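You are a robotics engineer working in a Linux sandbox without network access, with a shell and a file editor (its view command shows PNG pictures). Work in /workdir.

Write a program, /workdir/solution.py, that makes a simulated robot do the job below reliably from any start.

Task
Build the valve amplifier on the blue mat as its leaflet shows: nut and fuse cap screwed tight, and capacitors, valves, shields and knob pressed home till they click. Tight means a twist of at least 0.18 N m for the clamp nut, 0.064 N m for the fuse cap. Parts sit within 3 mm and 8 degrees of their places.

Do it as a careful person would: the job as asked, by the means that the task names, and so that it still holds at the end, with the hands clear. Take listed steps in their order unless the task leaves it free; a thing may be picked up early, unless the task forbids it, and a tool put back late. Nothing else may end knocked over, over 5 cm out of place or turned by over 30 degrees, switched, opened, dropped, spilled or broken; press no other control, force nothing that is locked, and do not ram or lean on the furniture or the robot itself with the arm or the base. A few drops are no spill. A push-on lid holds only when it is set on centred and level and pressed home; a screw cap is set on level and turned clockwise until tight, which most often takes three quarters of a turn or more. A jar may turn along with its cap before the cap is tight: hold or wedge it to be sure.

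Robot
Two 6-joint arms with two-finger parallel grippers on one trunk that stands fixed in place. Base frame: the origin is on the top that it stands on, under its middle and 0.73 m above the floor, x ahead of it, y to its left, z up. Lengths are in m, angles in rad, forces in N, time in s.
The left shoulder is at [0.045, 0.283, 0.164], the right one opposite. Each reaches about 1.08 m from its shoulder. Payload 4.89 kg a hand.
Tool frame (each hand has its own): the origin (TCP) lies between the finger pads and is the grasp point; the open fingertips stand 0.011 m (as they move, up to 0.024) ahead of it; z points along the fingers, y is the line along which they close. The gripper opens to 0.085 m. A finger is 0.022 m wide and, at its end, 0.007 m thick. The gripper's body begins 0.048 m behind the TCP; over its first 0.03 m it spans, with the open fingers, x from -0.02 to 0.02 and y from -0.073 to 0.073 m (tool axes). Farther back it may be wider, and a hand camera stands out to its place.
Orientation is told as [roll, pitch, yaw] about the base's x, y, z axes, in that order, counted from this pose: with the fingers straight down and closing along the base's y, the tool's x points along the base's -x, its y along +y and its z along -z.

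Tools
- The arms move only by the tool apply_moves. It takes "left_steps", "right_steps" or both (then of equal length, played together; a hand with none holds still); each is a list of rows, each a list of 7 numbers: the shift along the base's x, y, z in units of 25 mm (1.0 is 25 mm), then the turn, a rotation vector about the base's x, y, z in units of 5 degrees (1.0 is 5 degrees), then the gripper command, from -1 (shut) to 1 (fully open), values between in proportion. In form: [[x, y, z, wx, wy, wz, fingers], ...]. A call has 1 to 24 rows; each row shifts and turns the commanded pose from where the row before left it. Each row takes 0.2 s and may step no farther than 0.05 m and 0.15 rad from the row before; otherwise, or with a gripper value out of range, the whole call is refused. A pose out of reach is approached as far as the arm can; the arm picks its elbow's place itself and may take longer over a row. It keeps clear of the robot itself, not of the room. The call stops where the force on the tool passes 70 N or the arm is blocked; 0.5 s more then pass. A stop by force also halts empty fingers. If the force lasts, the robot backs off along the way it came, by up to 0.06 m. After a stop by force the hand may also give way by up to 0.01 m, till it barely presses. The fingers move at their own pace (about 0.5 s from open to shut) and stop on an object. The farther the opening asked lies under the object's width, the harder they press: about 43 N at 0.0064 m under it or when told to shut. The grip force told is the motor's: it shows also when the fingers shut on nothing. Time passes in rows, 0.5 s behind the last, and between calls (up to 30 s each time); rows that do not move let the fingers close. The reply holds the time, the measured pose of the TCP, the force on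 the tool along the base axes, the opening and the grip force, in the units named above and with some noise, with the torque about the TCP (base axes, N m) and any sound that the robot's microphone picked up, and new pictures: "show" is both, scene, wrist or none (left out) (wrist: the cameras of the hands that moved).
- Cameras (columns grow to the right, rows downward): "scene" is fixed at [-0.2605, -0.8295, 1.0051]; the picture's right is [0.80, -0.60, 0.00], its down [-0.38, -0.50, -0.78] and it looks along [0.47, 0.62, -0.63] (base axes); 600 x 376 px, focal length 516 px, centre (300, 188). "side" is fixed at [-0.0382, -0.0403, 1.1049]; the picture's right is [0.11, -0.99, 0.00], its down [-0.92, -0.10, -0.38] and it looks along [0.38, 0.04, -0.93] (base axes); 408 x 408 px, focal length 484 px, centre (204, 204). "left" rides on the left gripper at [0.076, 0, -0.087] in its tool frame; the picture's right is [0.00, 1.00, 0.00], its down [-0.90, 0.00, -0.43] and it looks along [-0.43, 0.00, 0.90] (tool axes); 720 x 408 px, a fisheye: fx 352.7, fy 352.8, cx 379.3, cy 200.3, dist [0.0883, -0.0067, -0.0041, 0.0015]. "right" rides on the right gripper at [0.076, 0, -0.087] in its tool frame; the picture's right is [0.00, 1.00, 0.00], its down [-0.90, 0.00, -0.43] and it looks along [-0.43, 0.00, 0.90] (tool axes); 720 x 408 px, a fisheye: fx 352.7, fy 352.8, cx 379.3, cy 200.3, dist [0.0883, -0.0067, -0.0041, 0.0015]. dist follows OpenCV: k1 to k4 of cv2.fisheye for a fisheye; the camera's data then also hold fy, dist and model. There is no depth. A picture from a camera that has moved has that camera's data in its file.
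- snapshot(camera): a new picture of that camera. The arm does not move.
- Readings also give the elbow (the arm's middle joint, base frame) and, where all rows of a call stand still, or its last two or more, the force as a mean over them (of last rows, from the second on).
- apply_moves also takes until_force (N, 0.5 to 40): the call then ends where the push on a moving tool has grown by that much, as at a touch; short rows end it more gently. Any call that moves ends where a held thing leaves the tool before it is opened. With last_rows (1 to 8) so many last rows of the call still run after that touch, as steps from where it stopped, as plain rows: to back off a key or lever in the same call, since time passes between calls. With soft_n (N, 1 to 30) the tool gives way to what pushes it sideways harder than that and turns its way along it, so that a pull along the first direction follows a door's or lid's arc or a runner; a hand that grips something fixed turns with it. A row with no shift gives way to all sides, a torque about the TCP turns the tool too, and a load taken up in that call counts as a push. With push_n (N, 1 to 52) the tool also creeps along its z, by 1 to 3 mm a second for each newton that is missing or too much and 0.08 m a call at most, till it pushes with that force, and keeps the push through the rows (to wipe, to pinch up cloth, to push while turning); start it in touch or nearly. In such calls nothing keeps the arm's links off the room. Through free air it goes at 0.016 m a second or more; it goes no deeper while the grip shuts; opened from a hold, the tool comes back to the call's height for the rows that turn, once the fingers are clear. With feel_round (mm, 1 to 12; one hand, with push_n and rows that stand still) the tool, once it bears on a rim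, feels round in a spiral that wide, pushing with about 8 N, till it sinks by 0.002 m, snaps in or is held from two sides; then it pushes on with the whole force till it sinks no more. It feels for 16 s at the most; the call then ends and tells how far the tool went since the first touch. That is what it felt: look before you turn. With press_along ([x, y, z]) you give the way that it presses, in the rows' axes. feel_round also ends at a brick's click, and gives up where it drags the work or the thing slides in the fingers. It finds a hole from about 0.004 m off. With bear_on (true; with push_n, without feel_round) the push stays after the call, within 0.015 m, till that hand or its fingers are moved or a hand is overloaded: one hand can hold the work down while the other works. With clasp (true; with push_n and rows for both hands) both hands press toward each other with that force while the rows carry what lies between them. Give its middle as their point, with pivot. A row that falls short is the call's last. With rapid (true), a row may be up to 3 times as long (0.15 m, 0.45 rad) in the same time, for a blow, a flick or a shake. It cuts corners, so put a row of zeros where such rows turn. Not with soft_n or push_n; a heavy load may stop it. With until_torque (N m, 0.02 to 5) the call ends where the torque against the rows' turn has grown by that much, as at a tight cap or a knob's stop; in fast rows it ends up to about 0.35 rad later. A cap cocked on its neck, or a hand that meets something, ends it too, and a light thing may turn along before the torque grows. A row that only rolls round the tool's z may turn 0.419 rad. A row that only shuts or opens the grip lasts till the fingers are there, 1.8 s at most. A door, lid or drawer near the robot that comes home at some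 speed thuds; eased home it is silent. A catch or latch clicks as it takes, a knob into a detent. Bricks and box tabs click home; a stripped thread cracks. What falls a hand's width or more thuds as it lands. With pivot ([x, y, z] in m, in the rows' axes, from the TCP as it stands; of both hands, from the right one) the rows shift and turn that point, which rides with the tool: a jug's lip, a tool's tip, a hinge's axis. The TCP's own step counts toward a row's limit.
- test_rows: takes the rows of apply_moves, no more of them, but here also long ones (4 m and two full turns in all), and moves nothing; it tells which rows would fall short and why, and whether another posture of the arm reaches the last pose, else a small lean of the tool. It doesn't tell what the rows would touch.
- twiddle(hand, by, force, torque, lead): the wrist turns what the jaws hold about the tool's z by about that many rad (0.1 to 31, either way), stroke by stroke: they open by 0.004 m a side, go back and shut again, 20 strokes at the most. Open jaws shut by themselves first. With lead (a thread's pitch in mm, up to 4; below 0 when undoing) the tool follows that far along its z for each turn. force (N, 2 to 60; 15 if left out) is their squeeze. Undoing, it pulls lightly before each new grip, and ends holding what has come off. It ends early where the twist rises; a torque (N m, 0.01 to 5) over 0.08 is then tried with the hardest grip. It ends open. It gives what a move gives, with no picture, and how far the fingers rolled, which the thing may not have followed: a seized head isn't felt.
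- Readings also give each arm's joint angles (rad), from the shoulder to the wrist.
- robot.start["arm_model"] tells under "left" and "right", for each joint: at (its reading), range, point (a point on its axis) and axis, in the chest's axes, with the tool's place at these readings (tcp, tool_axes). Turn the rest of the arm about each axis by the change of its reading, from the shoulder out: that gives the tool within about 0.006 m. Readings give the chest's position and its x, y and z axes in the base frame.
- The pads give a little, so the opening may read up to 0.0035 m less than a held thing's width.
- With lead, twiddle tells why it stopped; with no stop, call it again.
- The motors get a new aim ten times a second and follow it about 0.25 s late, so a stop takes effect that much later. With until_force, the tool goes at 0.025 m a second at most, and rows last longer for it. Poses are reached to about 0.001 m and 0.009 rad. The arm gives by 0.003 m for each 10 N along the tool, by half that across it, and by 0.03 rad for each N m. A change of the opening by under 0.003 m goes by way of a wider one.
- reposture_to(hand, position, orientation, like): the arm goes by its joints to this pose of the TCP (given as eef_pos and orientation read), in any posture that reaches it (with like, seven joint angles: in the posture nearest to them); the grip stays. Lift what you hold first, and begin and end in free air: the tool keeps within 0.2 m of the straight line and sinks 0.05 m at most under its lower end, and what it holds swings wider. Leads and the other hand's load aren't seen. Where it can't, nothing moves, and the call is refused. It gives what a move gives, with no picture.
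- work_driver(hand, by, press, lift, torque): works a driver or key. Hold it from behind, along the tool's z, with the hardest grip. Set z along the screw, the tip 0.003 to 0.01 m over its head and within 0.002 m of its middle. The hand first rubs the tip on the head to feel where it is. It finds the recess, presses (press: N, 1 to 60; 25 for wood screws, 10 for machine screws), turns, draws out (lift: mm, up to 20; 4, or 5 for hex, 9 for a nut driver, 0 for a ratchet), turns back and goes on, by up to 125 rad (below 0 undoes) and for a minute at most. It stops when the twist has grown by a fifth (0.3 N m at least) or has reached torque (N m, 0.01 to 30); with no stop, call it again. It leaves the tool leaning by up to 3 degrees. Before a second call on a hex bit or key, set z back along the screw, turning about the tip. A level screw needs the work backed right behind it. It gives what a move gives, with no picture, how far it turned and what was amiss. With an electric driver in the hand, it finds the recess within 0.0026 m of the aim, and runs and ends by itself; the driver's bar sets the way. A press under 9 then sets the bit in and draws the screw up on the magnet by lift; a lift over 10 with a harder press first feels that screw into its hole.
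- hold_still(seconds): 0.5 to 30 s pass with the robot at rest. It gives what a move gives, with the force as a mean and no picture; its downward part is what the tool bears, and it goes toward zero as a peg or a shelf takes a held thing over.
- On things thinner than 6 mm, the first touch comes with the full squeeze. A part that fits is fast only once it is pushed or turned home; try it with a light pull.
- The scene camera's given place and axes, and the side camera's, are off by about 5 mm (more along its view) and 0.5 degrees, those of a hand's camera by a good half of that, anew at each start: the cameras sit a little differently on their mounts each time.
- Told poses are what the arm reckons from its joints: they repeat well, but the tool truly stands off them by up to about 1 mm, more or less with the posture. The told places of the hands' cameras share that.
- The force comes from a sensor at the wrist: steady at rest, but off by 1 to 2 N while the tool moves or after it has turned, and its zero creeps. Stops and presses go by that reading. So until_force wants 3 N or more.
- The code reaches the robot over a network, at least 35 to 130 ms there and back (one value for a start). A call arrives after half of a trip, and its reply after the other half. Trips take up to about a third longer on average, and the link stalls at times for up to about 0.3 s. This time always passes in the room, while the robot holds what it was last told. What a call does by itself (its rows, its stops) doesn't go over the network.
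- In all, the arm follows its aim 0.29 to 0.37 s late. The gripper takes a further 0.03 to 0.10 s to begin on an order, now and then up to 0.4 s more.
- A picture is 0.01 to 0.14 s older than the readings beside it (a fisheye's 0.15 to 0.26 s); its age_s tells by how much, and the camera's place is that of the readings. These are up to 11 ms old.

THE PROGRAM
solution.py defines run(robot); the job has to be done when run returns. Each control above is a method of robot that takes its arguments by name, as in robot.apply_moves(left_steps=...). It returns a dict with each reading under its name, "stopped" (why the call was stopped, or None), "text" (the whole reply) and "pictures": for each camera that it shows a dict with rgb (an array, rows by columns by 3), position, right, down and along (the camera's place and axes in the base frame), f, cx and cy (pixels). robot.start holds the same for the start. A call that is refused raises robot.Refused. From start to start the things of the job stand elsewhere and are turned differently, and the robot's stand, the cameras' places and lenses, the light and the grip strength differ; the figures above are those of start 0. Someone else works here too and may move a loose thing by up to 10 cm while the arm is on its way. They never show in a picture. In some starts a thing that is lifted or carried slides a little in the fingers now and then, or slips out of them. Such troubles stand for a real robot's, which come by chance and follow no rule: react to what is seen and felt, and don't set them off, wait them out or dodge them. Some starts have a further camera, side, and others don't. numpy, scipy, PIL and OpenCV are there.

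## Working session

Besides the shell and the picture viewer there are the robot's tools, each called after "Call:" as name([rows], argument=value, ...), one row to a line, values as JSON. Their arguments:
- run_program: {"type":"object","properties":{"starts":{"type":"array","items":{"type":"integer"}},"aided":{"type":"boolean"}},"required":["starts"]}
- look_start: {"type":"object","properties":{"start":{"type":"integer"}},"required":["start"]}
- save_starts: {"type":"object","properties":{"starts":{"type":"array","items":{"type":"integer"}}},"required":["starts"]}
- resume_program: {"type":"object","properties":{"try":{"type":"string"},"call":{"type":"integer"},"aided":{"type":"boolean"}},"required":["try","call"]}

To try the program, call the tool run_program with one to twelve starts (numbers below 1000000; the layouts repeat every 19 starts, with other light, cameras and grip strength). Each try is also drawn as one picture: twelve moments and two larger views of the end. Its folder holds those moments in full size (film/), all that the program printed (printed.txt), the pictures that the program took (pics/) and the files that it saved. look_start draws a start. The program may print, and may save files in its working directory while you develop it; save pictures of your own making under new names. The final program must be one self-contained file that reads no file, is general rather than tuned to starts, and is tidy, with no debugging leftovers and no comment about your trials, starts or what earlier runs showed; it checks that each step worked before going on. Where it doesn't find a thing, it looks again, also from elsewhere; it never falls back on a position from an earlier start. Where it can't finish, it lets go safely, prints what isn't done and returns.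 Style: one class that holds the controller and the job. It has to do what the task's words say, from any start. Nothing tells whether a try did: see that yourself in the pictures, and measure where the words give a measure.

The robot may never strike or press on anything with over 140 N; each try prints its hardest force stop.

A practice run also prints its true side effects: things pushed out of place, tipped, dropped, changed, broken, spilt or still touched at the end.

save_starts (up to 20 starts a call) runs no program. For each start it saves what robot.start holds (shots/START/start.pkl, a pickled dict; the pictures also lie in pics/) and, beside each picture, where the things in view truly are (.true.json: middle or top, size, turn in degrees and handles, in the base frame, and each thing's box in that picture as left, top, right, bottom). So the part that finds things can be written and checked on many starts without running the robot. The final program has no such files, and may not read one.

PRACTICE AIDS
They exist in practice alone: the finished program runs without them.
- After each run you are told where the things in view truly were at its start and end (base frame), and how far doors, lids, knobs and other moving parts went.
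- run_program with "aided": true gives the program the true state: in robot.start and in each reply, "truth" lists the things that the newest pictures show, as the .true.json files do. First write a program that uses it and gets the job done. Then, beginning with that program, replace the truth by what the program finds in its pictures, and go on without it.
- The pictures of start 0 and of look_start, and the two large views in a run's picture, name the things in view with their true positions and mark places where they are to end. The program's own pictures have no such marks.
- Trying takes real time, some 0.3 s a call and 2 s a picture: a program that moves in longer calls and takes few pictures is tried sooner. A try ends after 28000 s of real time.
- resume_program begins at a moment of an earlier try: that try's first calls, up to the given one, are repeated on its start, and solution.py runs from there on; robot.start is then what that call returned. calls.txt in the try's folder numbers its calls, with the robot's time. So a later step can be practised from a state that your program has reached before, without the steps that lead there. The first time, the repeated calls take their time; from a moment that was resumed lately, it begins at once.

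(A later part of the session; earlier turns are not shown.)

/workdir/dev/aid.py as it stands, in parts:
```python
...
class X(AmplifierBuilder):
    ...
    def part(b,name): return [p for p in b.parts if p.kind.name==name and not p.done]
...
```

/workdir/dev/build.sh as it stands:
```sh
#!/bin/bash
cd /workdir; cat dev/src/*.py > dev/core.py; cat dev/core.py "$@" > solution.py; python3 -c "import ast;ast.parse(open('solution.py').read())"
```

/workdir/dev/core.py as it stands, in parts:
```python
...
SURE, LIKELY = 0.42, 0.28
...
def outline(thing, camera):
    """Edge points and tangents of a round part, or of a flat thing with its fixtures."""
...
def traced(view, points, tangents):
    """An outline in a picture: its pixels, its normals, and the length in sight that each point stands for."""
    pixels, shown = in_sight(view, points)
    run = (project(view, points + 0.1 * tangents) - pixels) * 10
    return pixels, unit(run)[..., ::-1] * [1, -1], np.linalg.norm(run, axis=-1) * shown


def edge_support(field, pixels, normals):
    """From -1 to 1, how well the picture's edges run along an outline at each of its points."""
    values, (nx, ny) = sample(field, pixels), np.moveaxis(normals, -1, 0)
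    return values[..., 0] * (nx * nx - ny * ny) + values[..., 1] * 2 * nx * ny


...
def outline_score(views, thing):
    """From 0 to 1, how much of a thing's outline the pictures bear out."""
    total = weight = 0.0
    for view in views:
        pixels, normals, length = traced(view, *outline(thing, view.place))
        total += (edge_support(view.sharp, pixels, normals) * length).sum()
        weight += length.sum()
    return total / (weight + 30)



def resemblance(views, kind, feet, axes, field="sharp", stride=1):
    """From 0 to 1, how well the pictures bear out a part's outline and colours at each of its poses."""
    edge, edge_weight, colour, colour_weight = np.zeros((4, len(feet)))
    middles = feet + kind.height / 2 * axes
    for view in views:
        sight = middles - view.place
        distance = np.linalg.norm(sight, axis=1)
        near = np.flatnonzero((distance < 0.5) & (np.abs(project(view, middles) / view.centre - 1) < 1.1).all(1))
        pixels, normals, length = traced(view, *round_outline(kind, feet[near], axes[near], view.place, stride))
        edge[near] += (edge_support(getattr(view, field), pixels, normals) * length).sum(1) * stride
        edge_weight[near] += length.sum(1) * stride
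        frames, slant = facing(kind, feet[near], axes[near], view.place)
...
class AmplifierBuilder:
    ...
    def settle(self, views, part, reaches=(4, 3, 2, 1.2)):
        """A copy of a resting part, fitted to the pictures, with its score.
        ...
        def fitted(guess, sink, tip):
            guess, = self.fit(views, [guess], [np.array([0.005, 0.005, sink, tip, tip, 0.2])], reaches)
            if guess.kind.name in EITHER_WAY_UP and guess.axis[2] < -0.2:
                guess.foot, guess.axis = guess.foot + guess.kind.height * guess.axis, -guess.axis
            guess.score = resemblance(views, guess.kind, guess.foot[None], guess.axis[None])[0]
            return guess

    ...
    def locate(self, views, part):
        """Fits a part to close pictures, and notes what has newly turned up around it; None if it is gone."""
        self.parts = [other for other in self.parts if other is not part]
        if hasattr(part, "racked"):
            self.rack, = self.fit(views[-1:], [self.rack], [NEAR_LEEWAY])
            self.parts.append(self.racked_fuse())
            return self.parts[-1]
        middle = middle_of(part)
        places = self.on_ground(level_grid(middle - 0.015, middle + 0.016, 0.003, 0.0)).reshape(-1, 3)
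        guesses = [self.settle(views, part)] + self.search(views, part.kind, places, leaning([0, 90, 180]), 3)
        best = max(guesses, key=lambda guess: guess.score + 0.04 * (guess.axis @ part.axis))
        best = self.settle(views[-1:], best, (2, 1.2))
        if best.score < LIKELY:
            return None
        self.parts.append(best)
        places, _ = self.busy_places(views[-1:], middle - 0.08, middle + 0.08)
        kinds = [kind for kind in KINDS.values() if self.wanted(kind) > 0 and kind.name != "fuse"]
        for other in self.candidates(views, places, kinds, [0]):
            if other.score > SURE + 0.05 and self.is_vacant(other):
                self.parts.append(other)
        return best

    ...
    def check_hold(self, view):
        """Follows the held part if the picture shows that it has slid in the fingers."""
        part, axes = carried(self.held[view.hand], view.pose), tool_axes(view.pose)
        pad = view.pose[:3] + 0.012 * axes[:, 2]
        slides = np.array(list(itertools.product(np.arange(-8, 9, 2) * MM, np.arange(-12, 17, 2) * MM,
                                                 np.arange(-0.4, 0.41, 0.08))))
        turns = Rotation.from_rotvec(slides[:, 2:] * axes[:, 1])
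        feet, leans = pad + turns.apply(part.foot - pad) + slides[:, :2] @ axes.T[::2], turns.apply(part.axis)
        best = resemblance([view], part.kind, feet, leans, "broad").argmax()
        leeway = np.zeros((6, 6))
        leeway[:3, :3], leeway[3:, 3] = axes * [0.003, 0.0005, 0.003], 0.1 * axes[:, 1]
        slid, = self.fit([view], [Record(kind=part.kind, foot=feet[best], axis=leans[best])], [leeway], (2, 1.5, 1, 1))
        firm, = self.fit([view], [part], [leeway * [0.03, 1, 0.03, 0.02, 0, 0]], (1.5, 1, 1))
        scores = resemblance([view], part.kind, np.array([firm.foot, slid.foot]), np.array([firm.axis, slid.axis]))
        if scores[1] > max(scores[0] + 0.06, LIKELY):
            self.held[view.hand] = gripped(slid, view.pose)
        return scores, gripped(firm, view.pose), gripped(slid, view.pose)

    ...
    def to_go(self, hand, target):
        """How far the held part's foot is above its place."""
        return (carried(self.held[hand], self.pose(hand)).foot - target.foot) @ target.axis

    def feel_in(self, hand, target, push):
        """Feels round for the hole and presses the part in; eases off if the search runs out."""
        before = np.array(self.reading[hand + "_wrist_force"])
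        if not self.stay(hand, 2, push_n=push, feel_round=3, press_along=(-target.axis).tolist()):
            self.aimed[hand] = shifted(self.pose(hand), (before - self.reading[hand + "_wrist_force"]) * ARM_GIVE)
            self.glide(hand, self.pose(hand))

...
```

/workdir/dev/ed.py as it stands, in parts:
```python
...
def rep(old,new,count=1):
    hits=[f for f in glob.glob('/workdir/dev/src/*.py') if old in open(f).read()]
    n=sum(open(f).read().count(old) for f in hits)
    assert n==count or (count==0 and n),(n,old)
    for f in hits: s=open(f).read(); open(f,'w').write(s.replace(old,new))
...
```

```bash
cd /workdir && cat dev/src/50_handle.py dev/src/60_job.py
```

```text
    # ------------------------------------------------------------------ taking and setting down

    def plan(self, hand, hold, target, margin, but=None, rise=0.0, worst=9.0):
        """The least risky way for a hand to have a part at a target's pose, with the fingers this much wider.

        It comes from a hover pose above all loose things, by way of a standoff back along the tool.
        Gives None if no way is less risky than the worst.
        """
        across = all_round(target.axis, 36)
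        poses = pose_holding(hold, target, across[np.abs(across[:, 2]) < 0.55])
        opening = min(width_of(hold) + margin, FULL_OPENING)
        spheres, load = hand_spheres(opening), part_spheres(hold)
        over_ground = lowest(poses, hand_spheres(width_of(hold))) - part_spheres(target)[:, 2].min()
        poses = poses[(tool_axes(poses)[:, 2, 2] < -0.3) & (over_ground > 0.0005) & self.posture(hand, poses).allowed
                      & ((self.room_gap(placed(poses, spheres)) - spheres[:, 3]).min(1) > 0.006)
                      & (self.hand_clearance(poses, spheres, but) > max(0.0012, 0.004 / worst))]
        if not len(poses):
            return None
        back = max(fingertip(opening) - load[:, 2].min() + 0.04, rise)
        standoffs = poses - np.pad(back * tool_axes(poses)[:, :, 2], ((0, 0), (0, 3)))
        hovers = standoffs.copy()
        hovers[:, 2] += np.maximum(LOOSE_TOP + 0.015 - lowest(standoffs, np.concatenate([spheres, load])), 0)
        ways = np.concatenate([np.linspace(poses, standoffs, 6), np.linspace(hovers, standoffs, 3, False)])
        room = self.hand_clearance(ways.reshape(-1, 6), spheres, but).reshape(len(ways), -1).min(0)
        clutter = (self.clutter.query(placed(poses, spheres), distance_upper_bound=0.06)[0] - spheres[:, 3]).min(1)
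        risks = (np.where(room > 0.0012, 0.004 / np.clip(room, 0.001, 0.016), 99)
                 + 0.6 * np.clip(1 - clutter / 0.015, 0, 1) + 0.02 * self.posture(hand, poses).roll ** 2
                 + 1.5 * np.abs(tool_axes(poses)[:, 2, 1]))
        best = None
        for k, swing in sorted(itertools.product(range(len(poses)), SWINGS), key=lambda o: risks[o[0]] + 0.2 * o[1]):
            if risks[k] + 0.2 * swing + 0.11 > worst:
                break
            gap = self.body_clearance(hand, ways[::2, k], spheres, self.park_pose(OTHER[hand], swing)).min()
            risk = risks[k] + 0.2 * swing + (0.008 / np.clip(gap, 0.001, 0.025)) ** 2
            if gap > 0.006 and risk < worst:
                worst = risk
                best = Record(hand=hand, hold=hold, pose=poses[k], standoff=standoffs[k], hover=hovers[k],
                              across=tool_axes(poses[k]) @ cross_axis(hold), opening=opening, swing=swing, risk=risk)
        return best

    def stack_top(self, seat):
        """How far the things on a seat's axis reach above the foot of its part."""
        stack = [mounted(self.chassis, other) for other in self.chassis.fixtures if other[1:3] == seat.fixture[1:3]]
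        return max(other.foot[2] + other.kind.height for other in stack) - mounted(self.chassis, seat.fixture).foot[2]

    def plan_fitting(self, hand, hold, seat):
        return self.plan(hand, hold, mounted(self.chassis, seat.fixture), 0.01, rise=self.stack_top(seat) + 0.03)

    def plan_grasp(self, part, seat=None, worst=12.0):
        """The best hand, hold and way to take a part; None if there is none.

        The plan is direct if the part can go from that hold straight to the seat.
        """
        straight, options, onward = side_hold(part.kind), [], []
        for hand in HANDS:
            fitting = seat and self.plan_fitting(hand, straight, seat)
            if fitting:
                onward.append(fitting.risk)
                options += [(fitting.risk, straight, hand)] if part.axis[2] > np.cos(0.045) else []
        detour = 0.8 + min(onward, default=0.0)
        options += [(detour + cost, hold, hand) for cost, hold in detour_holds(part) for hand in HANDS]
        best, least = None, worst + detour
        for (cost, hold, hand), (margin, tightness) in itertools.product(options, ((0.014, 0.0), (0.006, 0.5))):
            cost += tightness + 0.1 * (self.parked[hand] is not None)
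            plan = self.plan(hand, hold, part, margin, part, worst=least - cost) if cost + 0.35 < least else None
            if plan:
                best, least = plan, plan.risk + cost
                best.direct, best.trouble = hold is straight, least - detour
        return best

    def approach(self, plan):
        """Brings a hand to a plan's standoff; tells whether it got there."""
        if not (self.make_room(plan.hand, plan.swing) and self.travel(plan.hand, plan.hover)):
            return False
        if self.glide(plan.hand, plan.standoff, 0.005, until_force=5):
            self.glide(plan.hand, plan.hover)
            return False
        return True

    def withdraw(self, plan):
        """Draws a hand back along the tool, and lifts it above the loose things."""
        self.glide(plan.hand, shifted(self.aimed[plan.hand], (plan.standoff - plan.pose)[:3]), 0.012)
        self.glide(plan.hand, shifted(self.aimed[plan.hand], (plan.hover - plan.standoff)[:3]))

    def still_holds(self, hand):
        """Whether the fingers are as far apart as the held part is wide; forgets a part that is gone."""
        if self.held[hand] and self.opening(hand) < min(self.held[hand].kind.radius, 0.005):
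            self.held[hand] = None
        return self.held[hand] is not None

    def pick_up(self, part, plan):
        """Looks closely at a part and lifts it; tells whether it did."""
        if not self.make_room(plan.hand, plan.swing):
            return False
        hand, roll = plan.hand, self.posture(plan.hand, plan.pose[None]).roll[0]
        views = self.look_at(hand, middle_of(part), plan.pose[5] + np.copysign(1.6, roll), 0.2)
        self.asked[hand] = plan.opening
        if not self.approach(plan):
            return False
        seen = self.locate(views + [self.snap(hand)], part)
        pose = None if seen is None else pose_holding(plan.hold, seen, plan.across)
        if (seen is None or seen.axis @ part.axis < (0.999 if plan.direct else 0.98)
                or self.hand_clearance(np.linspace(pose, shifted(pose, (plan.standoff - plan.pose)[:3]), 6),
                                       hand_spheres(plan.opening), seen).min() < 0.0005):
            self.glide(hand, plan.hover)
            return False
        self.glide(hand, shifted(pose, (plan.standoff - plan.pose)[:3] + 0.025 * tool_axes(pose)[:, 2]), 0.012)
        if not self.glide(hand, pose, 0.004, until_force=4) or np.linalg.norm((self.pose(hand) - pose)[:3]) < 0.002:
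            self.set_opening(hand, 0.0)
            self.fuse_in_rack &= not hasattr(part, "racked")
            self.parts = [other for other in self.parts if other is not seen]
            if abs(self.opening(hand) - width_of(plan.hold)) < 0.0035:
                self.held[hand] = gripped(seen, self.pose(hand))
            else:
                self.set_opening(hand, max(plan.opening, self.opening(hand) + 0.006))
        self.withdraw(plan)
        return self.still_holds(hand)

    def free_places(self, near, radius):
        """Level, empty places in easy reach, the best first."""
        places = self.on_ground(level_grid((0.17, -0.27), (0.5, 0.4), 0.02, 0.0)).reshape(-1, 3)
        ring = self.on_ground(places[:, None] + (radius + 0.01) * heading(np.arange(8) * np.pi / 4))
        room = np.minimum.reduce([self.things_gap(places + 0.01 * UP), self.room_gap(places),
                                  self.clutter.query(places)[0] + 0.015]
                                 + [np.linalg.norm((places - self.arm_base(hand))[:, :2], axis=1) - 0.2 for hand in HANDS])
        merit = 6 * np.minimum(room - radius, 0.06) - np.linalg.norm(places - near, axis=1)
        usable = (np.ptp(ring[..., 2], axis=1) == 0) & (room > radius + 0.02)
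        usable &= ((ring - self.mat.foot) @ self.mat.axes)[..., 1].min(1) > -MAT_HALF[1]
        return places[usable][np.argsort(-merit[usable])]

    def plan_rest(self, hand):
        """A way to stand the held part up on a free place, or else to lay it where it can be taken better."""
        hold = self.held[hand]
        for axes, radius in ((leaning([0]), hold.kind.radius), (leaning([90], 8), hold.kind.height / 2 + 0.01),
                             (leaning([180]), hold.kind.radius)):
            places = self.free_places(self.pose(hand)[:3], radius)
            for worst, place, axis in itertools.product((0.9, 2.5), places[:90:3], axes):
                target = Record(kind=hold.kind, foot=resting_foot(hold.kind, place, axis), axis=axis)
                plan = self.plan(hand, hold, target, 0.014, worst=worst)
                if plan and (abs(axis[2]) > 0.5 or self.plan_grasp(target, worst=1.2 + worst)):
                    return plan, target
        return None, None

    def set_down(self, hand):
        """Sets the held part down on a free place; gives the part as it rests there, or None."""
        plan, part = self.plan_rest(hand)
        if plan is None or not self.approach(plan):
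            return None
        if self.still_holds(hand):
            self.check_hold(self.snap(hand))
            pose = pose_holding(self.held[hand], part, plan.across)
            if not self.glide(hand, shifted(pose, 0.006 * UP), 0.004, until_force=4):
                self.glide(hand, shifted(pose, -0.008 * UP), 0.001, until_force=3)
        if self.still_holds(hand):
            self.parts.append(part)
        self.let_go(plan)
        return part if any(part is other for other in self.parts) else None

    def let_go(self, plan):
        self.held[plan.hand] = None
        self.set_opening(plan.hand, plan.opening)
        self.withdraw(plan)

    def move_aside(self, part):
        """Moves a part to a free place; tells whether it did."""
        plan = self.plan_grasp(part)
        return plan is not None and self.pick_up(part, plan) and self.set_down(plan.hand) is not None

    def clear_around(self, part):
        """Moves the nearest of a part's neighbours that can be moved; tells whether it did."""
        gaps = [(part_gap(part_spheres(other)[:, :3], part).min(), other) for other in self.parts
                if other is not part and other.kind.name != "fuse"]
        return any(gap < 0.06 and self.move_aside(other) for gap, other in sorted(gaps, key=lambda pair: pair[0]))

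    def fetch(self, part, seat):
        """Takes a part, by way of the bench until it can go to its seat; gives the hand that has it, or None."""
        for _ in range(5):
            plan = self.plan_grasp(part, seat)
            if plan is None and self.clear_around(part):
                continue
            if plan is None or not self.pick_up(part, plan):
                break
            if plan.direct:
                return plan.hand
            part = self.set_down(plan.hand)
            if part is None:
                break
        return None

    # ------------------------------------------------------------------ fitting

    def to_go(self, hand, target):
        """How far the held part's foot is above its place."""
        return (carried(self.held[hand], self.pose(hand)).foot - target.foot) @ target.axis

    def feel_in(self, hand, target, push):
        """Feels round for the hole and presses the part in; eases off if the search runs out."""
        before = np.array(self.reading[hand + "_wrist_force"])
        if not self.stay(hand, 2, push_n=push, feel_round=3, press_along=(-target.axis).tolist()):
            self.aimed[hand] = shifted(self.pose(hand), (before - self.reading[hand + "_wrist_force"]) * ARM_GIVE)
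            self.glide(hand, self.pose(hand))

    def rest(self, hand, seat, target):
        """Lowers a part onto its place; tells whether it is down."""
        for _ in range(2):
            self.glide(hand, shifted(self.aimed[hand], -(self.to_go(hand, target) + 0.008) * target.axis), 0.0012,
                       until_force=3)
            if self.to_go(hand, target) < 0.004:
                return True
            self.feel_in(hand, target, 7)
        return self.to_go(hand, target) < 0.004

    def click(self, hand, seat, target):
        """Presses a part home; tells whether it clicked."""
        self.feel_in(hand, target, 14)
        if "snap" not in self.heard and self.to_go(hand, target) < seat.rim - 0.002:
            self.glide(hand, shifted(self.aimed[hand], -0.009 * target.axis), 0.0006, until_force=19)
        return self.heard.rfind("snap") > self.heard.rfind("pop")

    def free_roll(self, hand, pose):
        """How far the open hand can roll from a pose, anticlockwise and clockwise."""
        spheres, roll, limits = hand_spheres(self.asked[hand]), self.posture(hand, pose[None]).roll[0], []
        for way in (1, -1):
            angles = way * np.arange(0, max(STROKE_ROLL - way * roll, 0.01), 0.1)
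            poses = rolled(pose, angles)
            clear = (self.body_clearance(hand, poses, spheres) > 0.006) & (self.hand_clearance(poses, spheres) > 0.001)
            limits.append(angles[np.cumprod(clear[1:]).sum()])
        return limits

    def screw(self, hand, seat, target):
        """Sets a part on its thread and screws it down, stroke by stroke; tells whether it is down and tight."""
        self.feel_in(hand, target, 6)
        to_go, foot = self.to_go(hand, target), carried(self.held[hand], self.pose(hand)).foot
        if to_go > seat.rim - 0.0015:
            return False
        self.set_opening(hand, 2 * seat.kind.radius + 0.01)
        self.held[hand] = side_hold(seat.kind)
        square = pose_holding(self.held[hand], Record(foot=foot, axis=target.axis), tool_axes(self.pose(hand))[:, 1])
        back, forth = self.free_roll(hand, square)
        down, stops = 0.0, 0
        while stops < 3 and down < to_go + 0.003 and back - forth > 0.3:
            self.wind_back(hand, shifted(square, -min(down, to_go) * target.axis), back)
            stopped = self.note(self.robot.twiddle(hand=hand, by=back - forth, torque=TWIST[seat.kind.name],
                                                   lead=THREAD_PITCH))
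            self.aimed[hand] = self.pose(hand)
            down += self.reading["fingers rolled"] / (2 * np.pi) * THREAD_PITCH * MM
            stops = stops + 1 if stopped else 0
            if stops > 1 and down > to_go - 0.002:
                return True
        self.set_opening(hand, 0.0)
        return False

    def wind_back(self, hand, pose, angle):
        """Rolls the open hand to where it stands this far anticlockwise of a pose."""
        now = np.diff(self.posture(hand, np.array([pose, self.aimed[hand]])).roll)[0]
        poses = rolled(pose, np.linspace(now, angle, int(abs(angle - now) / 0.14) + 2))
        self.follow(hand, np.vstack([self.aimed[hand], poses]))

    def mark(self, seat, done):
        seat.done = done
        self.chassis.fixtures = FIXTURES + [other.fixture for other in self.seats if other.done]

    def install(self, hand, seat):
        """Fits the held part to a seat and lets go; where that fails, lifts it off again."""
        plan = self.plan_fitting(hand, self.held[hand], seat)
        if plan is None or not self.approach(plan) or not self.still_holds(hand):
            return
        view = self.snap(hand)
        if not self.check_chassis(view):
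            self.survey()
            return
        self.check_hold(view)
        target = mounted(self.chassis, seat.fixture)
        pose = pose_holding(self.held[hand], target, plan.across)
        self.heard = ""
        self.glide(hand, shifted(pose, (self.stack_top(seat) + 0.012) * target.axis), 0.01)
        self.glide(hand, shifted(pose, (seat.rim + 0.003) * target.axis), 0.002, until_force=3)
        fitted = self.still_holds(hand) and getattr(self, seat.fastening)(hand, seat, target)
        if fitted and self.still_holds(hand):
            self.let_go(plan)
            self.mark(seat, True)
            self.verify(hand, seat)
        else:
            seat.misfits += 1
            self.withdraw(plan)

    def verify(self, hand, seat):
        pass

    # ------------------------------------------------------------------ the job

    def next_seat(self, kind):
        return min((seat for seat in self.seats if seat.kind is kind and not seat.done), key=lambda seat: seat.misfits)

    def work_on(self, kind, attempt):
        """One attempt to fit a part of this kind."""
        if self.missing(kind) > 0 or attempt % 3 == 2:
            self.survey(0.6 * ((attempt + 1) % 3 - 1))
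        parts = [part for part in self.parts if part.kind is kind]
        hand = self.fetch(parts[attempt % len(parts)], self.next_seat(kind)) if parts else None
        if hand is None:
            return
        for _ in range(3):
            if self.still_holds(hand):
                self.install(hand, self.next_seat(kind))
        if self.still_holds(hand):
            self.set_down(hand)

    def hemmed_in(self, part):
        """Whether a part will be much harder to take at its own step than it is while the chassis is bare."""
        if box_gap(middle_of(part), *slab(self.chassis, CHASSIS_HALF, PLATE_TOP)) > 0.07 or part.kind.name == "fuse":
            return False
        earlier = list(itertools.takewhile(lambda seat: seat.kind is not part.kind, self.seats))
        later = copy.copy(self)
        later.chassis = Record(**dict(vars(self.chassis), fixtures=FIXTURES + [seat.fixture for seat in earlier]))
        later.parts = [other for other in self.parts if all(other.kind is not seat.kind for seat in earlier)]
        now, then = self.plan_grasp(part), later.plan_grasp(part)
        return then is None or (now is not None and now.trouble + 0.5 < then.trouble)

    def clear_chassis(self):
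        """Moves those parts away from the chassis that the work on it would hem in."""
        for part in 2 * list(self.parts):
            if any(part is other for other in self.parts) and self.hemmed_in(part):
                self.move_aside(part)

    def build(self):
        """Works through the leaflet, always at the first step that is not done."""
        self.clear_chassis()
        attempts = dict.fromkeys(KINDS, 0)
        while not all(seat.done for seat in self.seats) and not any(self.held.values()):
            kind = next(seat.kind for seat in self.seats if not seat.done)
            if attempts[kind.name] > 6:
                return
            wanted = self.wanted(kind)
            self.work_on(kind, attempts[kind.name])
            attempts[kind.name] += self.wanted(kind) >= wanted

    def run(self):
        if self.find_bench():
            self.build()
        for hand in HANDS:
            self.make_room(hand)
        undone = [seat.kind.name for seat in self.seats if not seat.done]
        print("Not fitted: " + ", ".join(undone) if undone else "The amplifier is built.")


def run(robot):
    AmplifierBuilder(robot).run()
```

```bash
cd /workdir && cat dev/log.py dev/ed.py dev/rl.py dev/fake.py; cat dev/data.py; ls dev
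```

```text
import pickle, time, traceback
np.set_printoptions(precision=1, suppress=True, linewidth=200)
TRUE={'ring transformer':'transformer','clamp dish':'dish','clamp nut':'nut','cartridge fuse':'fuse','fuse cap':'fuse cap','can capacitor':'capacitor','small valve':'small valve','valve shield':'shield','large valve':'large valve','volume knob':'knob'}
LOG=open('log.txt','w'); VIEWS=[]; STATES={}
def lean_of(a): return np.degrees(np.arccos(np.clip(abs(a[2]),0,1)))
def hs(h): return '(x%.1f z%.1f a%.1f)'%(1e3*h.foot[0],1e3*h.foot[2],np.degrees(np.arctan2(h.axis[0],-h.axis[2]))) if h else 'None'
class Spy:
    def __init__(s,r): s.r=r; s.start=r.start; s.Refused=r.Refused; s.n=0; s.truth=[]
    def __getattr__(s,name):
        def f(**k):
            r=getattr(s.r,name)(**k); s.n+=1; s.last=(name,{a:b for a,b in k.items() if 'steps' not in a and a not in('press_along','hand')}); s.hand=k.get('hand') or ('left' if 'left_steps' in k else 'right')
            if name=='snapshot': s.truth=r.get('truth') or []
            return r
        return f
class L(AmplifierBuilder):
    def p(b,*a): print('%d %.0f'%(b.robot.n,b.reading['clock']),*a,file=LOG,flush=True)
    def true(b,part):
        T=[t for t in b.robot.truth if TRUE.get(t['name'])==part.kind.name]
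        if not T: return 'notruth'
        t=min(T,key=lambda t:np.linalg.norm(middle_of(part)-t['centre'])); return 'err %s tilt %.0f/%s'%((middle_of(part)-t['centre'])*1e3,lean_of(part.axis),t['tilt'])
    def note(b,r):
        st=super().note(r); h=b.robot.hand; name,k=b.robot.last
        if st or r.get('heard') or 'push_n' in k or name=='twiddle':
            s=(st or '').replace('the force on the tool changed by as much as was asked','FORCE').replace('it sank and bears again, or is held from two sides','SANK').replace('the twist at the wrist rose to the torque asked for','TORQUE').split('; the commanded')[0].split('hand): ')[-1]
            ex=' togo %.1f off %s'%(1e3*b.to_go(h,b.tg),1e3*(carried(b.held[h],b.pose(h)).foot-b.tg.foot)[:2]) if b.held[h] and getattr(b,'tg',None) else ' at %s'%(1e3*b.pose(h)[:3])
            if name=='twiddle': ex+=' roll %.2f rolled %s/%s T%.2f'%(r[h+'_joint angles'][6],r.get('fingers rolled'),r.get('strokes'),r[h+'_wrist_torque'][2])
            b.p('   ',' '.join('%s=%.3g'%i for i in k.items()),'->',s,ex,'F',np.array(r[h+'_wrist_force']),'w%.1f'%(1e3*b.opening(h)),('HEARD %s'%r['heard']) if r.get('heard') else '')
        return st
    def state(b): return pickle.dumps({k:v for k,v in vars(b).items() if k not in('robot','reading','clutter')})
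    def snap(b,h):
        v=super().snap(h); v.n=len(VIEWS)
        VIEWS.append(dict({k:x for k,x in vars(v).items() if k.startswith('told') or k in('hand','pose','opening','idle_pose')},truth=b.robot.truth,call=b.robot.n,
            tag='/'.join(f.name for f in traceback.extract_stack() if f.name in('survey','pick_up','install','set_down','verify','find_bench','look_at','recover','inspect')),held=b.held[h] and (b.held[h].kind.name,b.held[h].foot,b.held[h].axis),
            mount=b.mount[h].copy(),white=b.white[h].copy(),parts=[(p.kind.name,p.foot,p.axis) for p in b.parts],chassis=b.chassis and (b.chassis.foot,b.chassis.axes,b.chassis.fixtures)))
        return v
    def travel(b,h,g):
        r=super().travel(h,g)
        if not r: b.p('NOTRAVEL',h,np.round(b.aimed[h],2).tolist(),np.round(g,2).tolist())
        return r
    def survey(b,*a,**k):
        t=time.process_time(); r=super().survey(*a,**k); b.p('SURVEY',r,'cpu %.0f'%(time.process_time()-t),'; '.join('%s %s %.0f s%.2f'%(p.kind.name,np.rint(p.foot[:2]*1e3).astype(int),lean_of(p.axis),getattr(p,'score',0)) for p in b.parts)); return r
    def locate(b,views,part):
        t=time.process_time(); n=len(b.parts); r=super().locate(views,part)
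        b.p('  locate v',[v.n for v in views],'GONE' if r is None else 'moved %s s%.2f %s'%((r.foot-part.foot)*1e3,r.score,b.true(r)),'cpu %.0f'%(time.process_time()-t),'NEW %s'%[(p.kind.name,p.foot*1e3) for p in b.parts[n:]] if len(b.parts)>n else ''); return r
    def check_chassis(b,v):
        o=b.chassis; r=super().check_chassis(v); T=[t for t in b.robot.truth if 'chassis' in t['name']]
        b.p('  chassis v',v.n,r,'moved',(b.chassis.foot-o.foot)[:2]*1e3,'s%.2f'%outline_score([v],b.chassis),'err',T and (b.chassis.foot-T[0]['centre'])[:2]*1e3); return r
    def check_hold(b,v):
        o=b.held[v.hand]; r=super().check_hold(v); n=b.held[v.hand]
        b.p('  hold v',v.n,hs(o),'SLID '+hs(n) if n is not o else '',n and b.true(carried(n,v.pose)),*(['%.2f %.2f'%tuple(r[0]),hs(r[2])] if isinstance(r,tuple) else [r])); return r
    def pick_up(b,part,plan):
        b.tg=None; b.p('PICK',part.kind.name,part.foot*1e3,plan.hand,'direct' if plan.direct else 'DETOUR',hs(plan.hold),'risk %.1f'%plan.risk)
        r=super().pick_up(part,plan); b.p('  picked' if r else '  PICKFAIL','w%.1f g%.0f'%(1e3*b.opening(plan.hand),b.reading[plan.hand+'_grip_force'])); return r
    def set_down(b,h):
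        b.tg=None; r=super().set_down(h); b.p('  setdown',r.foot*1e3 if r else 'FAIL',r and r.axis); return r
    def install(b,h,seat):
        b.tg=mounted(b.chassis,seat.fixture); r=super().install(h,seat); b.tg=None; b.p('  INSTALLED' if seat.done else '  MISFIT',seat.fixture); return r
    def work_on(b,*a):
        STATES[b.robot.n]=(b.state(),b.clutter); return super().work_on(*a)
    def clear_chassis(b):
        STATES[b.robot.n]=(b.state(),b.clutter); return super().clear_chassis()
def run(robot):
    b=L(Spy(robot))
    try: b.run()
    except Exception: b.p('CRASH',traceback.format_exc()); print(traceback.format_exc()[-600:])
    pickle.dump(dict(views=VIEWS,states=STATES,end=(b.state(),b.clutter),start={k:v for k,v in robot.start.items() if k!='pictures'}),open('log.pkl','wb'))
    print('cpu %.0f'%time.process_time())
import re,glob
def rep(old,new,count=1):
    hits=[f for f in glob.glob('/workdir/dev/src/*.py') if old in open(f).read()]
    n=sum(open(f).read().count(old) for f in hits)
    assert n==count or (count==0 and n),(n,old)
    for f in hits: s=open(f).read(); open(f,'w').write(s.replace(old,new))
def fn(name,new):
    """replace whole def (function or method) by new text ('' deletes)"""
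    hit=0
    for f in glob.glob('/workdir/dev/src/*.py'):
        L=open(f).read().split('\n')
        ind_new=len(new.lstrip('\n'))-len(new.lstrip()) if new.strip() else None
        for i,l in enumerate(L):
            m=re.match(r'( *)def '+name+r'\(',l)
            if m and len(m.group(1))<=4 and (ind_new is None or ind_new==len(m.group(1))):
                ind=len(m.group(1)); j=i+1
                while j<len(L) and (not L[j].strip() or len(L[j])-len(L[j].lstrip())>ind): j+=1
                if new.strip():
                    while not L[j-1].strip(): j-=1
                L[i:j]=new.strip('\n').split('\n') if new.strip() else []; open(f,'w').write('\n'.join(L)); hit+=1; break
    assert hit==1,(name,hit)
from data import *
def rundir(r): return sorted(glob.glob(f'/workdir/runs/{r}' if '_' in str(r) else f'/workdir/runs/*_start{r}'))[-1]
class Run:
    def __init__(s,r):
        s.dir=[d for d in sorted(glob.glob(f'/workdir/runs/{r}' if '_' in str(r) else f'/workdir/runs/*_start{r}')) if os.path.exists(d+'/log.pkl')][-1]; s.d=pickle.load(open(s.dir+'/log.pkl','rb')); s.V=s.d['views']; s.b=s.at(10**6)
    def at(s,call):
        ks=[k for k in s.d['states'] if k<=call]; st,cl=s.d['states'][max(ks)] if ks and call<10**6 else s.d['end'] if call>=10**6 or not s.d['states'] else s.d['states'][min(s.d['states'])]
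        b=AmplifierBuilder(Record(start=s.d['start'])); vars(b).update(pickle.loads(st)); b.clutter=cl
        for p in b.parts+b.seats+[h for h in b.held.values() if h]: p.kind=KINDS[p.kind.name]
        return b
    def view(s,n,b=None):
        b=b or s.b; v=Record(**s.V[n]); v.rgb=cv2.imread(s.files()[n])[...,::-1].copy(); v.n=n
        v.hold=v.held and Record(kind=KINDS[v.held[0]],foot=v.held[1],axis=v.held[2]); v.held=v.hold
        b.prepare(v); return v
    def files(s):
        F=sorted((f for f in glob.glob(s.dir+'/pics/*.png') if '/000_' not in f),key=lambda f:int(os.path.basename(f).split('_')[0])); assert len(F)>=len(s.V),(len(F),len(s.V)); return F[len(F)-len(s.V):]
from data import *
import re
class Fake:
    class Refused(Exception): pass
    def __init__(s,start):
        s.start=start; s.r={k:v for k,v in start.items() if k not in('pictures',)}; s.t=0; s.calls=0; s.pics=0; s.b=None
    def apply_moves(s,**k):
        s.calls+=1; stopped=None
        for h in HANDS:
            if h+'_steps' not in k: continue
            rows=np.array(k[h+'_steps']); assert len(rows)<=24
            assert np.linalg.norm(rows[:,:3],axis=1).max()<=2 and np.linalg.norm(rows[:,3:6],axis=1).max()*np.radians(5)<=0.15,rows
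            p=np.array(s.r[h+'_eef_pos']); R=Rotation.from_euler('xyz',s.r[h+'_orientation'])
            for r in rows:
                p=p+r[:3]*.025; R=Rotation.from_rotvec(r[3:6]*5,degrees=True)*R; s.t+=max(.2,np.linalg.norm(r[:3]) if 'until_force' in k else 0)
            s.t+=.6; s.r[h+'_eef_pos']=p; s.r[h+'_orientation']=R.as_euler('xyz'); w=(rows[-1,6]+1)/2*.085
            s.r[h+'_gripper_width']=w if w>0.001 else s.width
        return dict(s.r,stopped=stopped)
class F(AmplifierBuilder):
    def snap(b,h): b.robot.pics+=1; b.robot.t+=1; return Record(hand=h)
    def locate(b,views,part): b.out+=f' v{len(views)}'; return part
    def pick_up(b,part,p): b.robot.width=width_of(p.hold); b.out+=' PICK'*(not p.direct); return super().pick_up(part,p)
    def check_chassis(b,v): return True
    def check_hold(b,v): pass
    def verify(b,*a): return True
    def survey(b,*a): b.out+=' SURVEY'
    def rest(b,h,seat,target): b.glide(h,shifted(b.aimed[h],-b.to_go(h,target)*UP)); return True
    click=screw=rest
    def travel(b,h,g):
        t=time.time(); r=super().travel(h,g); b.tr+=time.time()-t
        if not r: b.out+=f' NOTRAVEL({h} {b.aimed[h]}->{g})'
        return r
    def plan_grasp(b,part,seat=None,**k):
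        if k: return super().plan_grasp(part,seat,**k)
        t=time.time(); p=super().plan_grasp(part,seat); pass
        b.out+=f'\n  {part.kind.name} {part.foot[:2]} '+(f'{p.hand[0]} sw{p.swing} r{p.risk:.1f} '+('' if p.direct else f'SLANT{np.degrees(np.arctan2(p.hold.axis[0],-p.hold.axis[2])):.0f}{" END"*int(is_endwise(p.hold))}') if p else 'NOPLAN')+f' {time.time()-t:.1f}s'; return p
    def plan_rest(b,h):
        t=time.time(); p,q=super().plan_rest(h); b.out+=f' rest {q.foot[:2]} z{q.axis[2]:.0f} r{p.risk:.1f} {time.time()-t:.1f}s' if p else ' NOREST'; return p,q
    def let_go(b,p): b.out+=f' put(sw{p.swing} r{p.risk:.1f})'; super().let_go(p)
def scene(s):
    st,mat,rack,ch,cl,parts=pickle.load(open(f'/workdir/dev/scene{s}.pkl','rb'))
    b=F(Fake(st)); b.out=''; b.tr=0
    for h in HANDS: b.glide(h,shifted(b.aimed[h],[-.02,0,.08])); b.park(h)
    b.mat,b.rack,b.chassis,b.clutter=mat,rack,ch,cl; b.parts=[Record(kind=KINDS[n],foot=f,axis=a) for n,f,a in parts]; return b
def job(s):
    b=scene(s); t=time.time(); b.build()
    L=b.out.split('\n'); L=L if V else [l for l in L if any(w in l for w in('PICK','NO','SURV'))]
    return f'{s} L{s%19} done {sum(x.done for x in b.seats)} sim {b.robot.t:.0f}s calls {b.robot.calls} pics {b.robot.pics} cpu {time.time()-t:.0f} travel {b.tr:.0f}'+''.join('\n'+l for l in list(dict.fromkeys(re.sub(r' [0-2]\.\ds','',l) for l in L))[:20 if V else 7])
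V='-v' in sys.argv
if __name__=='__main__':
    from multiprocessing import Pool
    for r in Pool(2).imap(job,[int(a) for a in sys.argv[1:] if a!='-v'] or STARTS[:-1]): print(r,flush=True)
import sys,glob,pickle,time,os; sys.path.insert(0,'/workdir/dev')
from mont import *
from core import *
def load(s):
    f=sorted(glob.glob(f'/workdir/runs/*_start{s}/data.pkl'))[-1]
    d=pickle.load(open(f,'rb')); d['views']=[Record(**v) for v in d['views']]
    if 'things' in d:
      for v in d['views']:
        for t in getattr(v,'truth',None) or []:
            if t['name'] in ['amplifier chassis','ring transformer','clamp dish','cartridge fuse','clamp nut','fuse cap','can capacitor','small valve','valve shield','large valve','volume knob'] and not any(u['name']==t['name'] and np.linalg.norm(np.subtract(u['centre'],t['centre']))<0.005 for u in d['things']): d['things'].append(t)
    return d
def bgr(rgb,g=0.65): return np.ascontiguousarray((255*(rgb[...,::-1]/255.)**g).astype('uint8'))
STARTS=[20,21,22,23,24,26,27,28,29,31,32,34,36,37,38]
def plane(view,o,u,v,ur,vr,res,grid=None,gamma=0.6):
    a=np.arange(ur[0],ur[1],res); b=np.arange(vr[1],vr[0],-res)
    P=np.array(o)+a[None,:,None]*np.array(u)+b[:,None,None]*np.array(v)
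    uv=project(view,P).astype('f4'); im=bgr(cv2.remap(view.rgb,uv[...,0],uv[...,1],cv2.INTER_CUBIC),gamma)
    if grid:
        ov=im.copy(); xs=np.arange(np.ceil(ur[0]/grid),ur[1]/grid)*grid; ys=np.arange(np.ceil(vr[0]/grid),vr[1]/grid)*grid
        for x in xs: i=int(round((x-ur[0])/res)); cv2.line(ov,(i,0),(i,len(b)),(0,255,0),1)
        for y in ys: i=int(round((vr[1]-y)/res)); cv2.line(ov,(0,i),(len(a),i),(0,255,0),1)
        im=cv2.addWeighted(im,.85,ov,.15,0)
        for x in xs: cv2.putText(im,'%d'%round(x*1000),(int((x-ur[0])/res)+1,len(b)-3),0,.33,(0,255,255))
        for y in ys: cv2.putText(im,'%d'%round(y*1000),(1,int((vr[1]-y)/res)-1),0,.33,(0,255,255))
    return im
np.set_printoptions(precision=2,suppress=True,linewidth=180)
def setup(s):
    d=load(s); b=AmplifierBuilder(Record(start=d['start']))
    for v in d['views']:
        if not hasattr(v,'told_focal'): v.idle_pose=b.park_pose(OTHER[v.hand],0.0); v.told_focal,v.told_centre,v.told_dist=v.focal,v.centre,np.array(v.dist)
        b.prepare(v)
    return d,b,lambda *tags:[v for v in d['views'] if v.tag in tags]
def overlay(v,things,S=3,box=None,g=0.65):
    im=bgr(v.rgb,g); x0=y0=0
    if box is not None:
        c,r=box; x0,y0=int(c[0]-r),int(c[1]-r); im=cv2.warpAffine(im,np.float32([[1,0,-x0],[0,1,-y0]]),(2*r,2*r))
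    im=cv2.resize(im,None,fx=S,fy=S,interpolation=cv2.INTER_CUBIC)
    for t in things:
        px,n,l=traced(v,*outline(t,v.place))
        for p in px[l>0.3]: cv2.circle(im,tuple(np.rint(((p-[x0,y0])+.5)*S-.5).astype(int).tolist()),1,(0,255,0),-1)
    return im
TRUE={'ring transformer':'transformer','clamp dish':'dish','clamp nut':'nut','cartridge fuse':'fuse','fuse cap':'fuse cap','can capacitor':'capacitor','small valve':'small valve','valve shield':'shield','large valve':'large valve','volume knob':'knob'}
def calibrated(s,tags):
    d=load(s); b=AmplifierBuilder(Record(start=d['start'])); b.mount,b.white,b.chassis,b.mat=pickle.load(open('/workdir/dev/cal.pkl','rb'))[s]
    vs=[v for v in d['views'] if v.tag in tags]
    for v in vs:
        if not hasattr(v,'told_focal'): v.idle_pose=b.park_pose(OTHER[v.hand],0.0); v.told_focal,v.told_centre,v.told_dist=v.focal,v.centre,np.array(v.dist)
        b.prepare(v)
    return d,b,vs
def true_part(t): return Record(kind=KINDS[TRUE[t['name']]],foot=np.array([*t['centre'][:2],t['foot_top_z'][0]]),axis=UP)
aid.py
ba.pkl
ba.py
base0.py
build.sh
cal.pkl
cam.py
collect.py
core.py
data.py
e1.py
e2.py
e3.py
e4.py
e5.py
ed.py
fake.py
log.py
m1.py
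m2.py
m3.py
mont.py
refine.py
refine2.py
rl.py
scene20.pkl
scene21.pkl
scene22.pkl
scene23.pkl
scene24.pkl
scene26.pkl
scene27.pkl
scene28.pkl
scene29.pkl
scene31.pkl
scene32.pkl
scene34.pkl
scene36.pkl
scene37.pkl
show.sh
src
t1.py
t2.py
t3.py
t4.py
t5.py
t6.py
t7.py
v3.py
```

```bash
cd /workdir && cat > /tmp/e.py <<'EOF'
import sys; sys.path.insert(0,'/workdir/dev')
from ed import *
rep('''    return total / (weight + 30)



''','''    return total / (weight + 30)


def evidence(views, thing):
    """The length in pixels of a thing's edges that the pictures show, less a share of those they do not."""
    outlines = [(view, *traced(view, *outline(thing, view.place))) for view in views]
    return sum(((edge_support(view.sharp, pixels, normals) - 0.2) * length).sum()
               for view, pixels, normals, length in outlines)


def upended(part):
    return Record(kind=part.kind, foot=part.foot + part.kind.height * part.axis, axis=-part.axis)


''')
rep('''                guess.foot, guess.axis = guess.foot + guess.kind.height * guess.axis, -guess.axis
''','''                guess = upended(guess)
''')
rep('''        best = self.settle(views[-1:], best, (2, 1.2))
''','''        if abs(best.axis[2]) > 0.7 and part.kind.height < 0.03:
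            best = max(best, self.settle(views, upended(best)), key=lambda guess: evidence(views, guess))
        best = self.settle(views[-1:], best, (2, 1.2))
''')
rep('''        if scores[1] > max(scores[0] + 0.06, LIKELY):''','''        if scores[1] > max(scores[0] + 9.06, LIKELY):''')
rep('''            if self.to_go(hand, target) < 0.004:
                return True
            self.feel_in(hand, target, 7)
        return self.to_go(hand, target) < 0.004''','''            if self.to_go(hand, target) < 0.004:
                break
            self.feel_in(hand, target, 7)
        return abs(self.to_go(hand, target)) < 0.004''')
EOF
python3 /tmp/e.py
python3 - <<'EOF'
s=open('/workdir/dev/log.py').read()
s=s.replace("""            if name=='snapshot': s.truth=r.get('truth') or []
""","""            if name=='snapshot': s.truth=r.get('truth') or []
            TRACE.append(dict(n=s.n,name=name,args=s.last[1],hand=s.hand,r={a:b for a,b in r.items() if a not in('pictures','text')}))
""").replace("VIEWS=[]; STATES={}","VIEWS=[]; STATES={}; TRACE=[]").replace("dict(views=VIEWS,","dict(trace=TRACE,views=VIEWS,")
open('/workdir/dev/log.py','w').write(s)
EOF
dev/build.sh dev/log.py; cat runs/019_start46/log.txt | head -50
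```

```text
61 96 SURVEY True cpu 32 fuse [381 -15] 0 s0.42; fuse cap [439 134] 0 s0.86; capacitor [  63 -121] 0 s0.81; shield [142 -65] 5 s0.81; capacitor [ 421 -131] 0 s0.78; shield [ 299 -190] 0 s0.77; knob [ 118 -133] 0 s0.72; nut [325 320] 0 s0.70; dish [115 257] 0 s0.67; large valve [ 210 -112] 0 s0.64; large valve [426 -32] 0 s0.62; transformer [126  58] 0 s0.60; small valve [263 -94] 0 s0.57; small valve [428 193] 0 s0.54
61 96 PICK transformer [125.8  58.3   0.3] left direct (x0.0 z27.4 a0.0) risk 0.4
68 135   locate v [19, 20] moved [1.5 1.  1. ] s0.54 err [-0.5  1.1  0.3] tilt 3/2 cpu 1 
69 137   PICKFAIL w70.3 g0
69 137 PICK transformer [127.3  59.3   1.3] left DETOUR (x-1.9 z27.3 a10.0) risk 0.4
77 152   locate v [21, 22] moved [-1.1 -0.6  0.7] s0.52 err [-0.7  0.9  1. ] tilt 1/2 cpu 2 
82 163   picked w56.0 g25
86 169   hold v 23 (x-1.1 z27.2 a10.1)  err [-0.4  0.6  0.1] tilt 0/3 0.28 0.30 (x-2.5 z28.3 a12.0)
88 175     until_force=3 -> FORCE  at [ 351.5 -114.1   30. ] F [ 0.2  0.5 -3.7] w56.0 
91 179   setdown [ 350. -110.    2.] [0. 0. 1.]
91 179 PICK transformer [ 350. -110.    2.] left direct (x0.0 z27.4 a0.0) risk 0.4
98 190   locate v [24, 25] moved [ 0.5 -1.2  0.1] s0.40 err [0.5 0.8 0.1] tilt 0/0 cpu 2 
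103 200   picked w55.7 g24
106 204   chassis v 26 True moved [0.1 0.3] s0.57 err [0.1 0.8]
106 204   hold v 26 (x-0.4 z28.4 a-0.1)  err [ 0.4 -0.6 -0.3] tilt 0/0 0.29 0.29 (x-0.5 z28.4 a0.4)
109 213     until_force=3 -> FORCE  togo 7.6 off [-0.3  0.2] F [ 0.4 -1.  -3.7] w55.7 
110 220     push_n=7 feel_round=3 -> SANK  togo -0.7 off [ 1.4 -1.1] F [ 2.4 -1.  -3. ] w54.9 
111 222     until_force=3 -> FORCE  togo -0.7 off [ 1.4 -1. ] F [ 0.8 -0.3 -2.7] w54.9 
113 224   INSTALLED ('transformer', 12, 30, 0)
113 224 PICK dish [114.8 257.5   0.1] right direct (x0.0 z24.4 a0.0) risk 0.6
122 244   locate v [27, 28] moved [ 0.6 -0.2  0. ] s0.59 err [ 0.4  0.3 -0.4] tilt 0/0 cpu 1 
127 253   picked w45.1 g25
127 253 NOTRAVEL left [0.16, 0.03, 0.64, 0.0, 0.0, -2.57] [0.44, 0.29, 0.64, 0.0, 0.0, -1.57]
132 263   chassis v 29 True moved [-0.1 -0.3] s0.62 err [0.  0.6]
132 263   hold v 29 (x0.9 z26.0 a0.1)  err [ 0.4  0.7 -0.6] tilt 0/0 0.49 0.50 (x1.1 z25.3 a-0.1)
135 268     until_force=3 -> FORCE  togo 12.9 off [1.2 1.1] F [-0.1  0.2 -0.3] w44.8 
136 275     push_n=7 feel_round=3 -> SANK  togo -1.0 off [ 0.4 -0.8] F [0.4 0.9 0.3] w44.5 
137 276     until_force=3 -> FORCE  togo -1.0 off [ 0.4 -0.8] F [0.  0.2 0.2] w44.5 
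139 279   INSTALLED ('dish', 12, 30, 28)
139 279 PICK nut [325.5 320.5   2.2] right direct (x0.0 z33.1 a0.0) risk 0.4
146 290   locate v [30, 31] moved [ 0.2 -0.3  0.2] s0.67 err [-0.4  0.1  0.4] tilt 0/0 cpu 1 
151 299   picked w26.9 g25
154 302   chassis v 32 True moved [-0.   0.3] s0.63 err [-0.   0.9]
154 302   hold v 32 (x-0.0 z32.6 a0.0)  err [-0.3  0.5 -0.1] tilt 0/0 0.52 0.53 (x0.1 z32.6 a-0.6)
157 311     push_n=6 feel_round=3 -> SANK  togo 5.8 off [0.2 0.4] F [ 0.1 -0.7  0.8] w26.9 
160 324     by=3.1 torque=0.27 lead=1 ->   togo 4.9 off [-0.  -0.1] roll 1.58 rolled 3.107/2 T0.04 F [-0.5  0.5  3.3] w40.3 
162 338     by=3.1 torque=0.27 lead=1 ->   togo 5.4 off [-0.1 -0.4] roll 1.58 rolled 3.107/2 T0.04 F [-0.3  0.7  3. ] w40.3 
164 352     by=3.1 torque=0.27 lead=1 ->   togo 4.5 off [ 0.4 -1.3] roll 1.57 rolled 3.107/2 T0.06 F [-0.5  0.6  3.1] w40.3 
166 367     by=3.1 torque=0.27 lead=1 ->   togo 4.1 off [ 0.8 -0.5] roll 1.58 rolled 3.107/2 T0.06 F [-0.7  0.7  3.1] w39.2 
168 381     by=3.1 torque=0.27 lead=1 ->   togo 4.1 off [-0.  -0.3] roll 1.57 rolled 3.107/2 T0.04 F [-0.9  0.4  3.2] w40.3 
170 395     by=3.1 torque=0.27 lead=1 ->   togo 2.9 off [ 0.2 -0.4] roll 1.57 rolled 3.107/2 T0.08 F [-0.8  0.6  3.2] w40.3 
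172 409     by=3.1 torque=0.27 lead=1 ->   togo 2.5 off [ 0.2 -0.5] roll 1.58 rolled 3.107/2 T0.06 F [-0.3  0.7  3.3] w40.3 
174 423     by=3.1 torque=0.27 lead=1 ->   togo 2.0 off [ 0.1 -0.4] roll 1.58 rolled 3.107/2 T0.06 F [-0.8  0.5  3.1] w40.3 
176 438     by=3.1 torque=0.27 lead=1 ->   togo 1.8 off [ 0.7 -0.5] roll 1.58 rolled 3.107/2 T0.05 F [-0.8  0.1  3.3] w40.9 
178 452     by=3.1 torque=0.27 lead=1 ->   togo 1.9 off [-0.  0.] roll 1.57 rolled 3.107/2 T0.06 F [-0.5  0.4  3.2] w40.9 
180 466     by=3.1 torque=0.27 lead=1 ->   togo 0.2 off [ 0.5 -0.5] roll 1.58 rolled 3.107/2 T0.05 F [-0.6  0.6  3.2] w40.9 
182 480     by=3.1 torque=0.27 lead=1 ->   togo 0.6 off [ 0.  -0.2] roll 1.58 rolled 3.107/2 T0.03 F [-1.   0.6  3.3] w40.9 
184 496     by=3.1 torque=0.27 lead=1 ->   togo -0.6 off [-0.3 -0.2] roll 1.58 rolled 3.107/2 T0.04 F [-0.7  0.3  3.3] w40.3 
186 513     by=3.1 torque=0.27 lead=1 -> TORQUE  togo 0.1 off [-0.1 -0.2] roll -1.53 rolled 0.0/2 T-0.03 F [ 0.6 -0.2 -2.5] w40.3 
188 526     by=3.1 torque=0.27 lead=1 -> TORQUE  togo -0.2 off [-0.4 -0.1] roll -1.51 rolled 0.0/2 T-0.03 F [ 0.6 -0.2 -2.8] w40.3 
```

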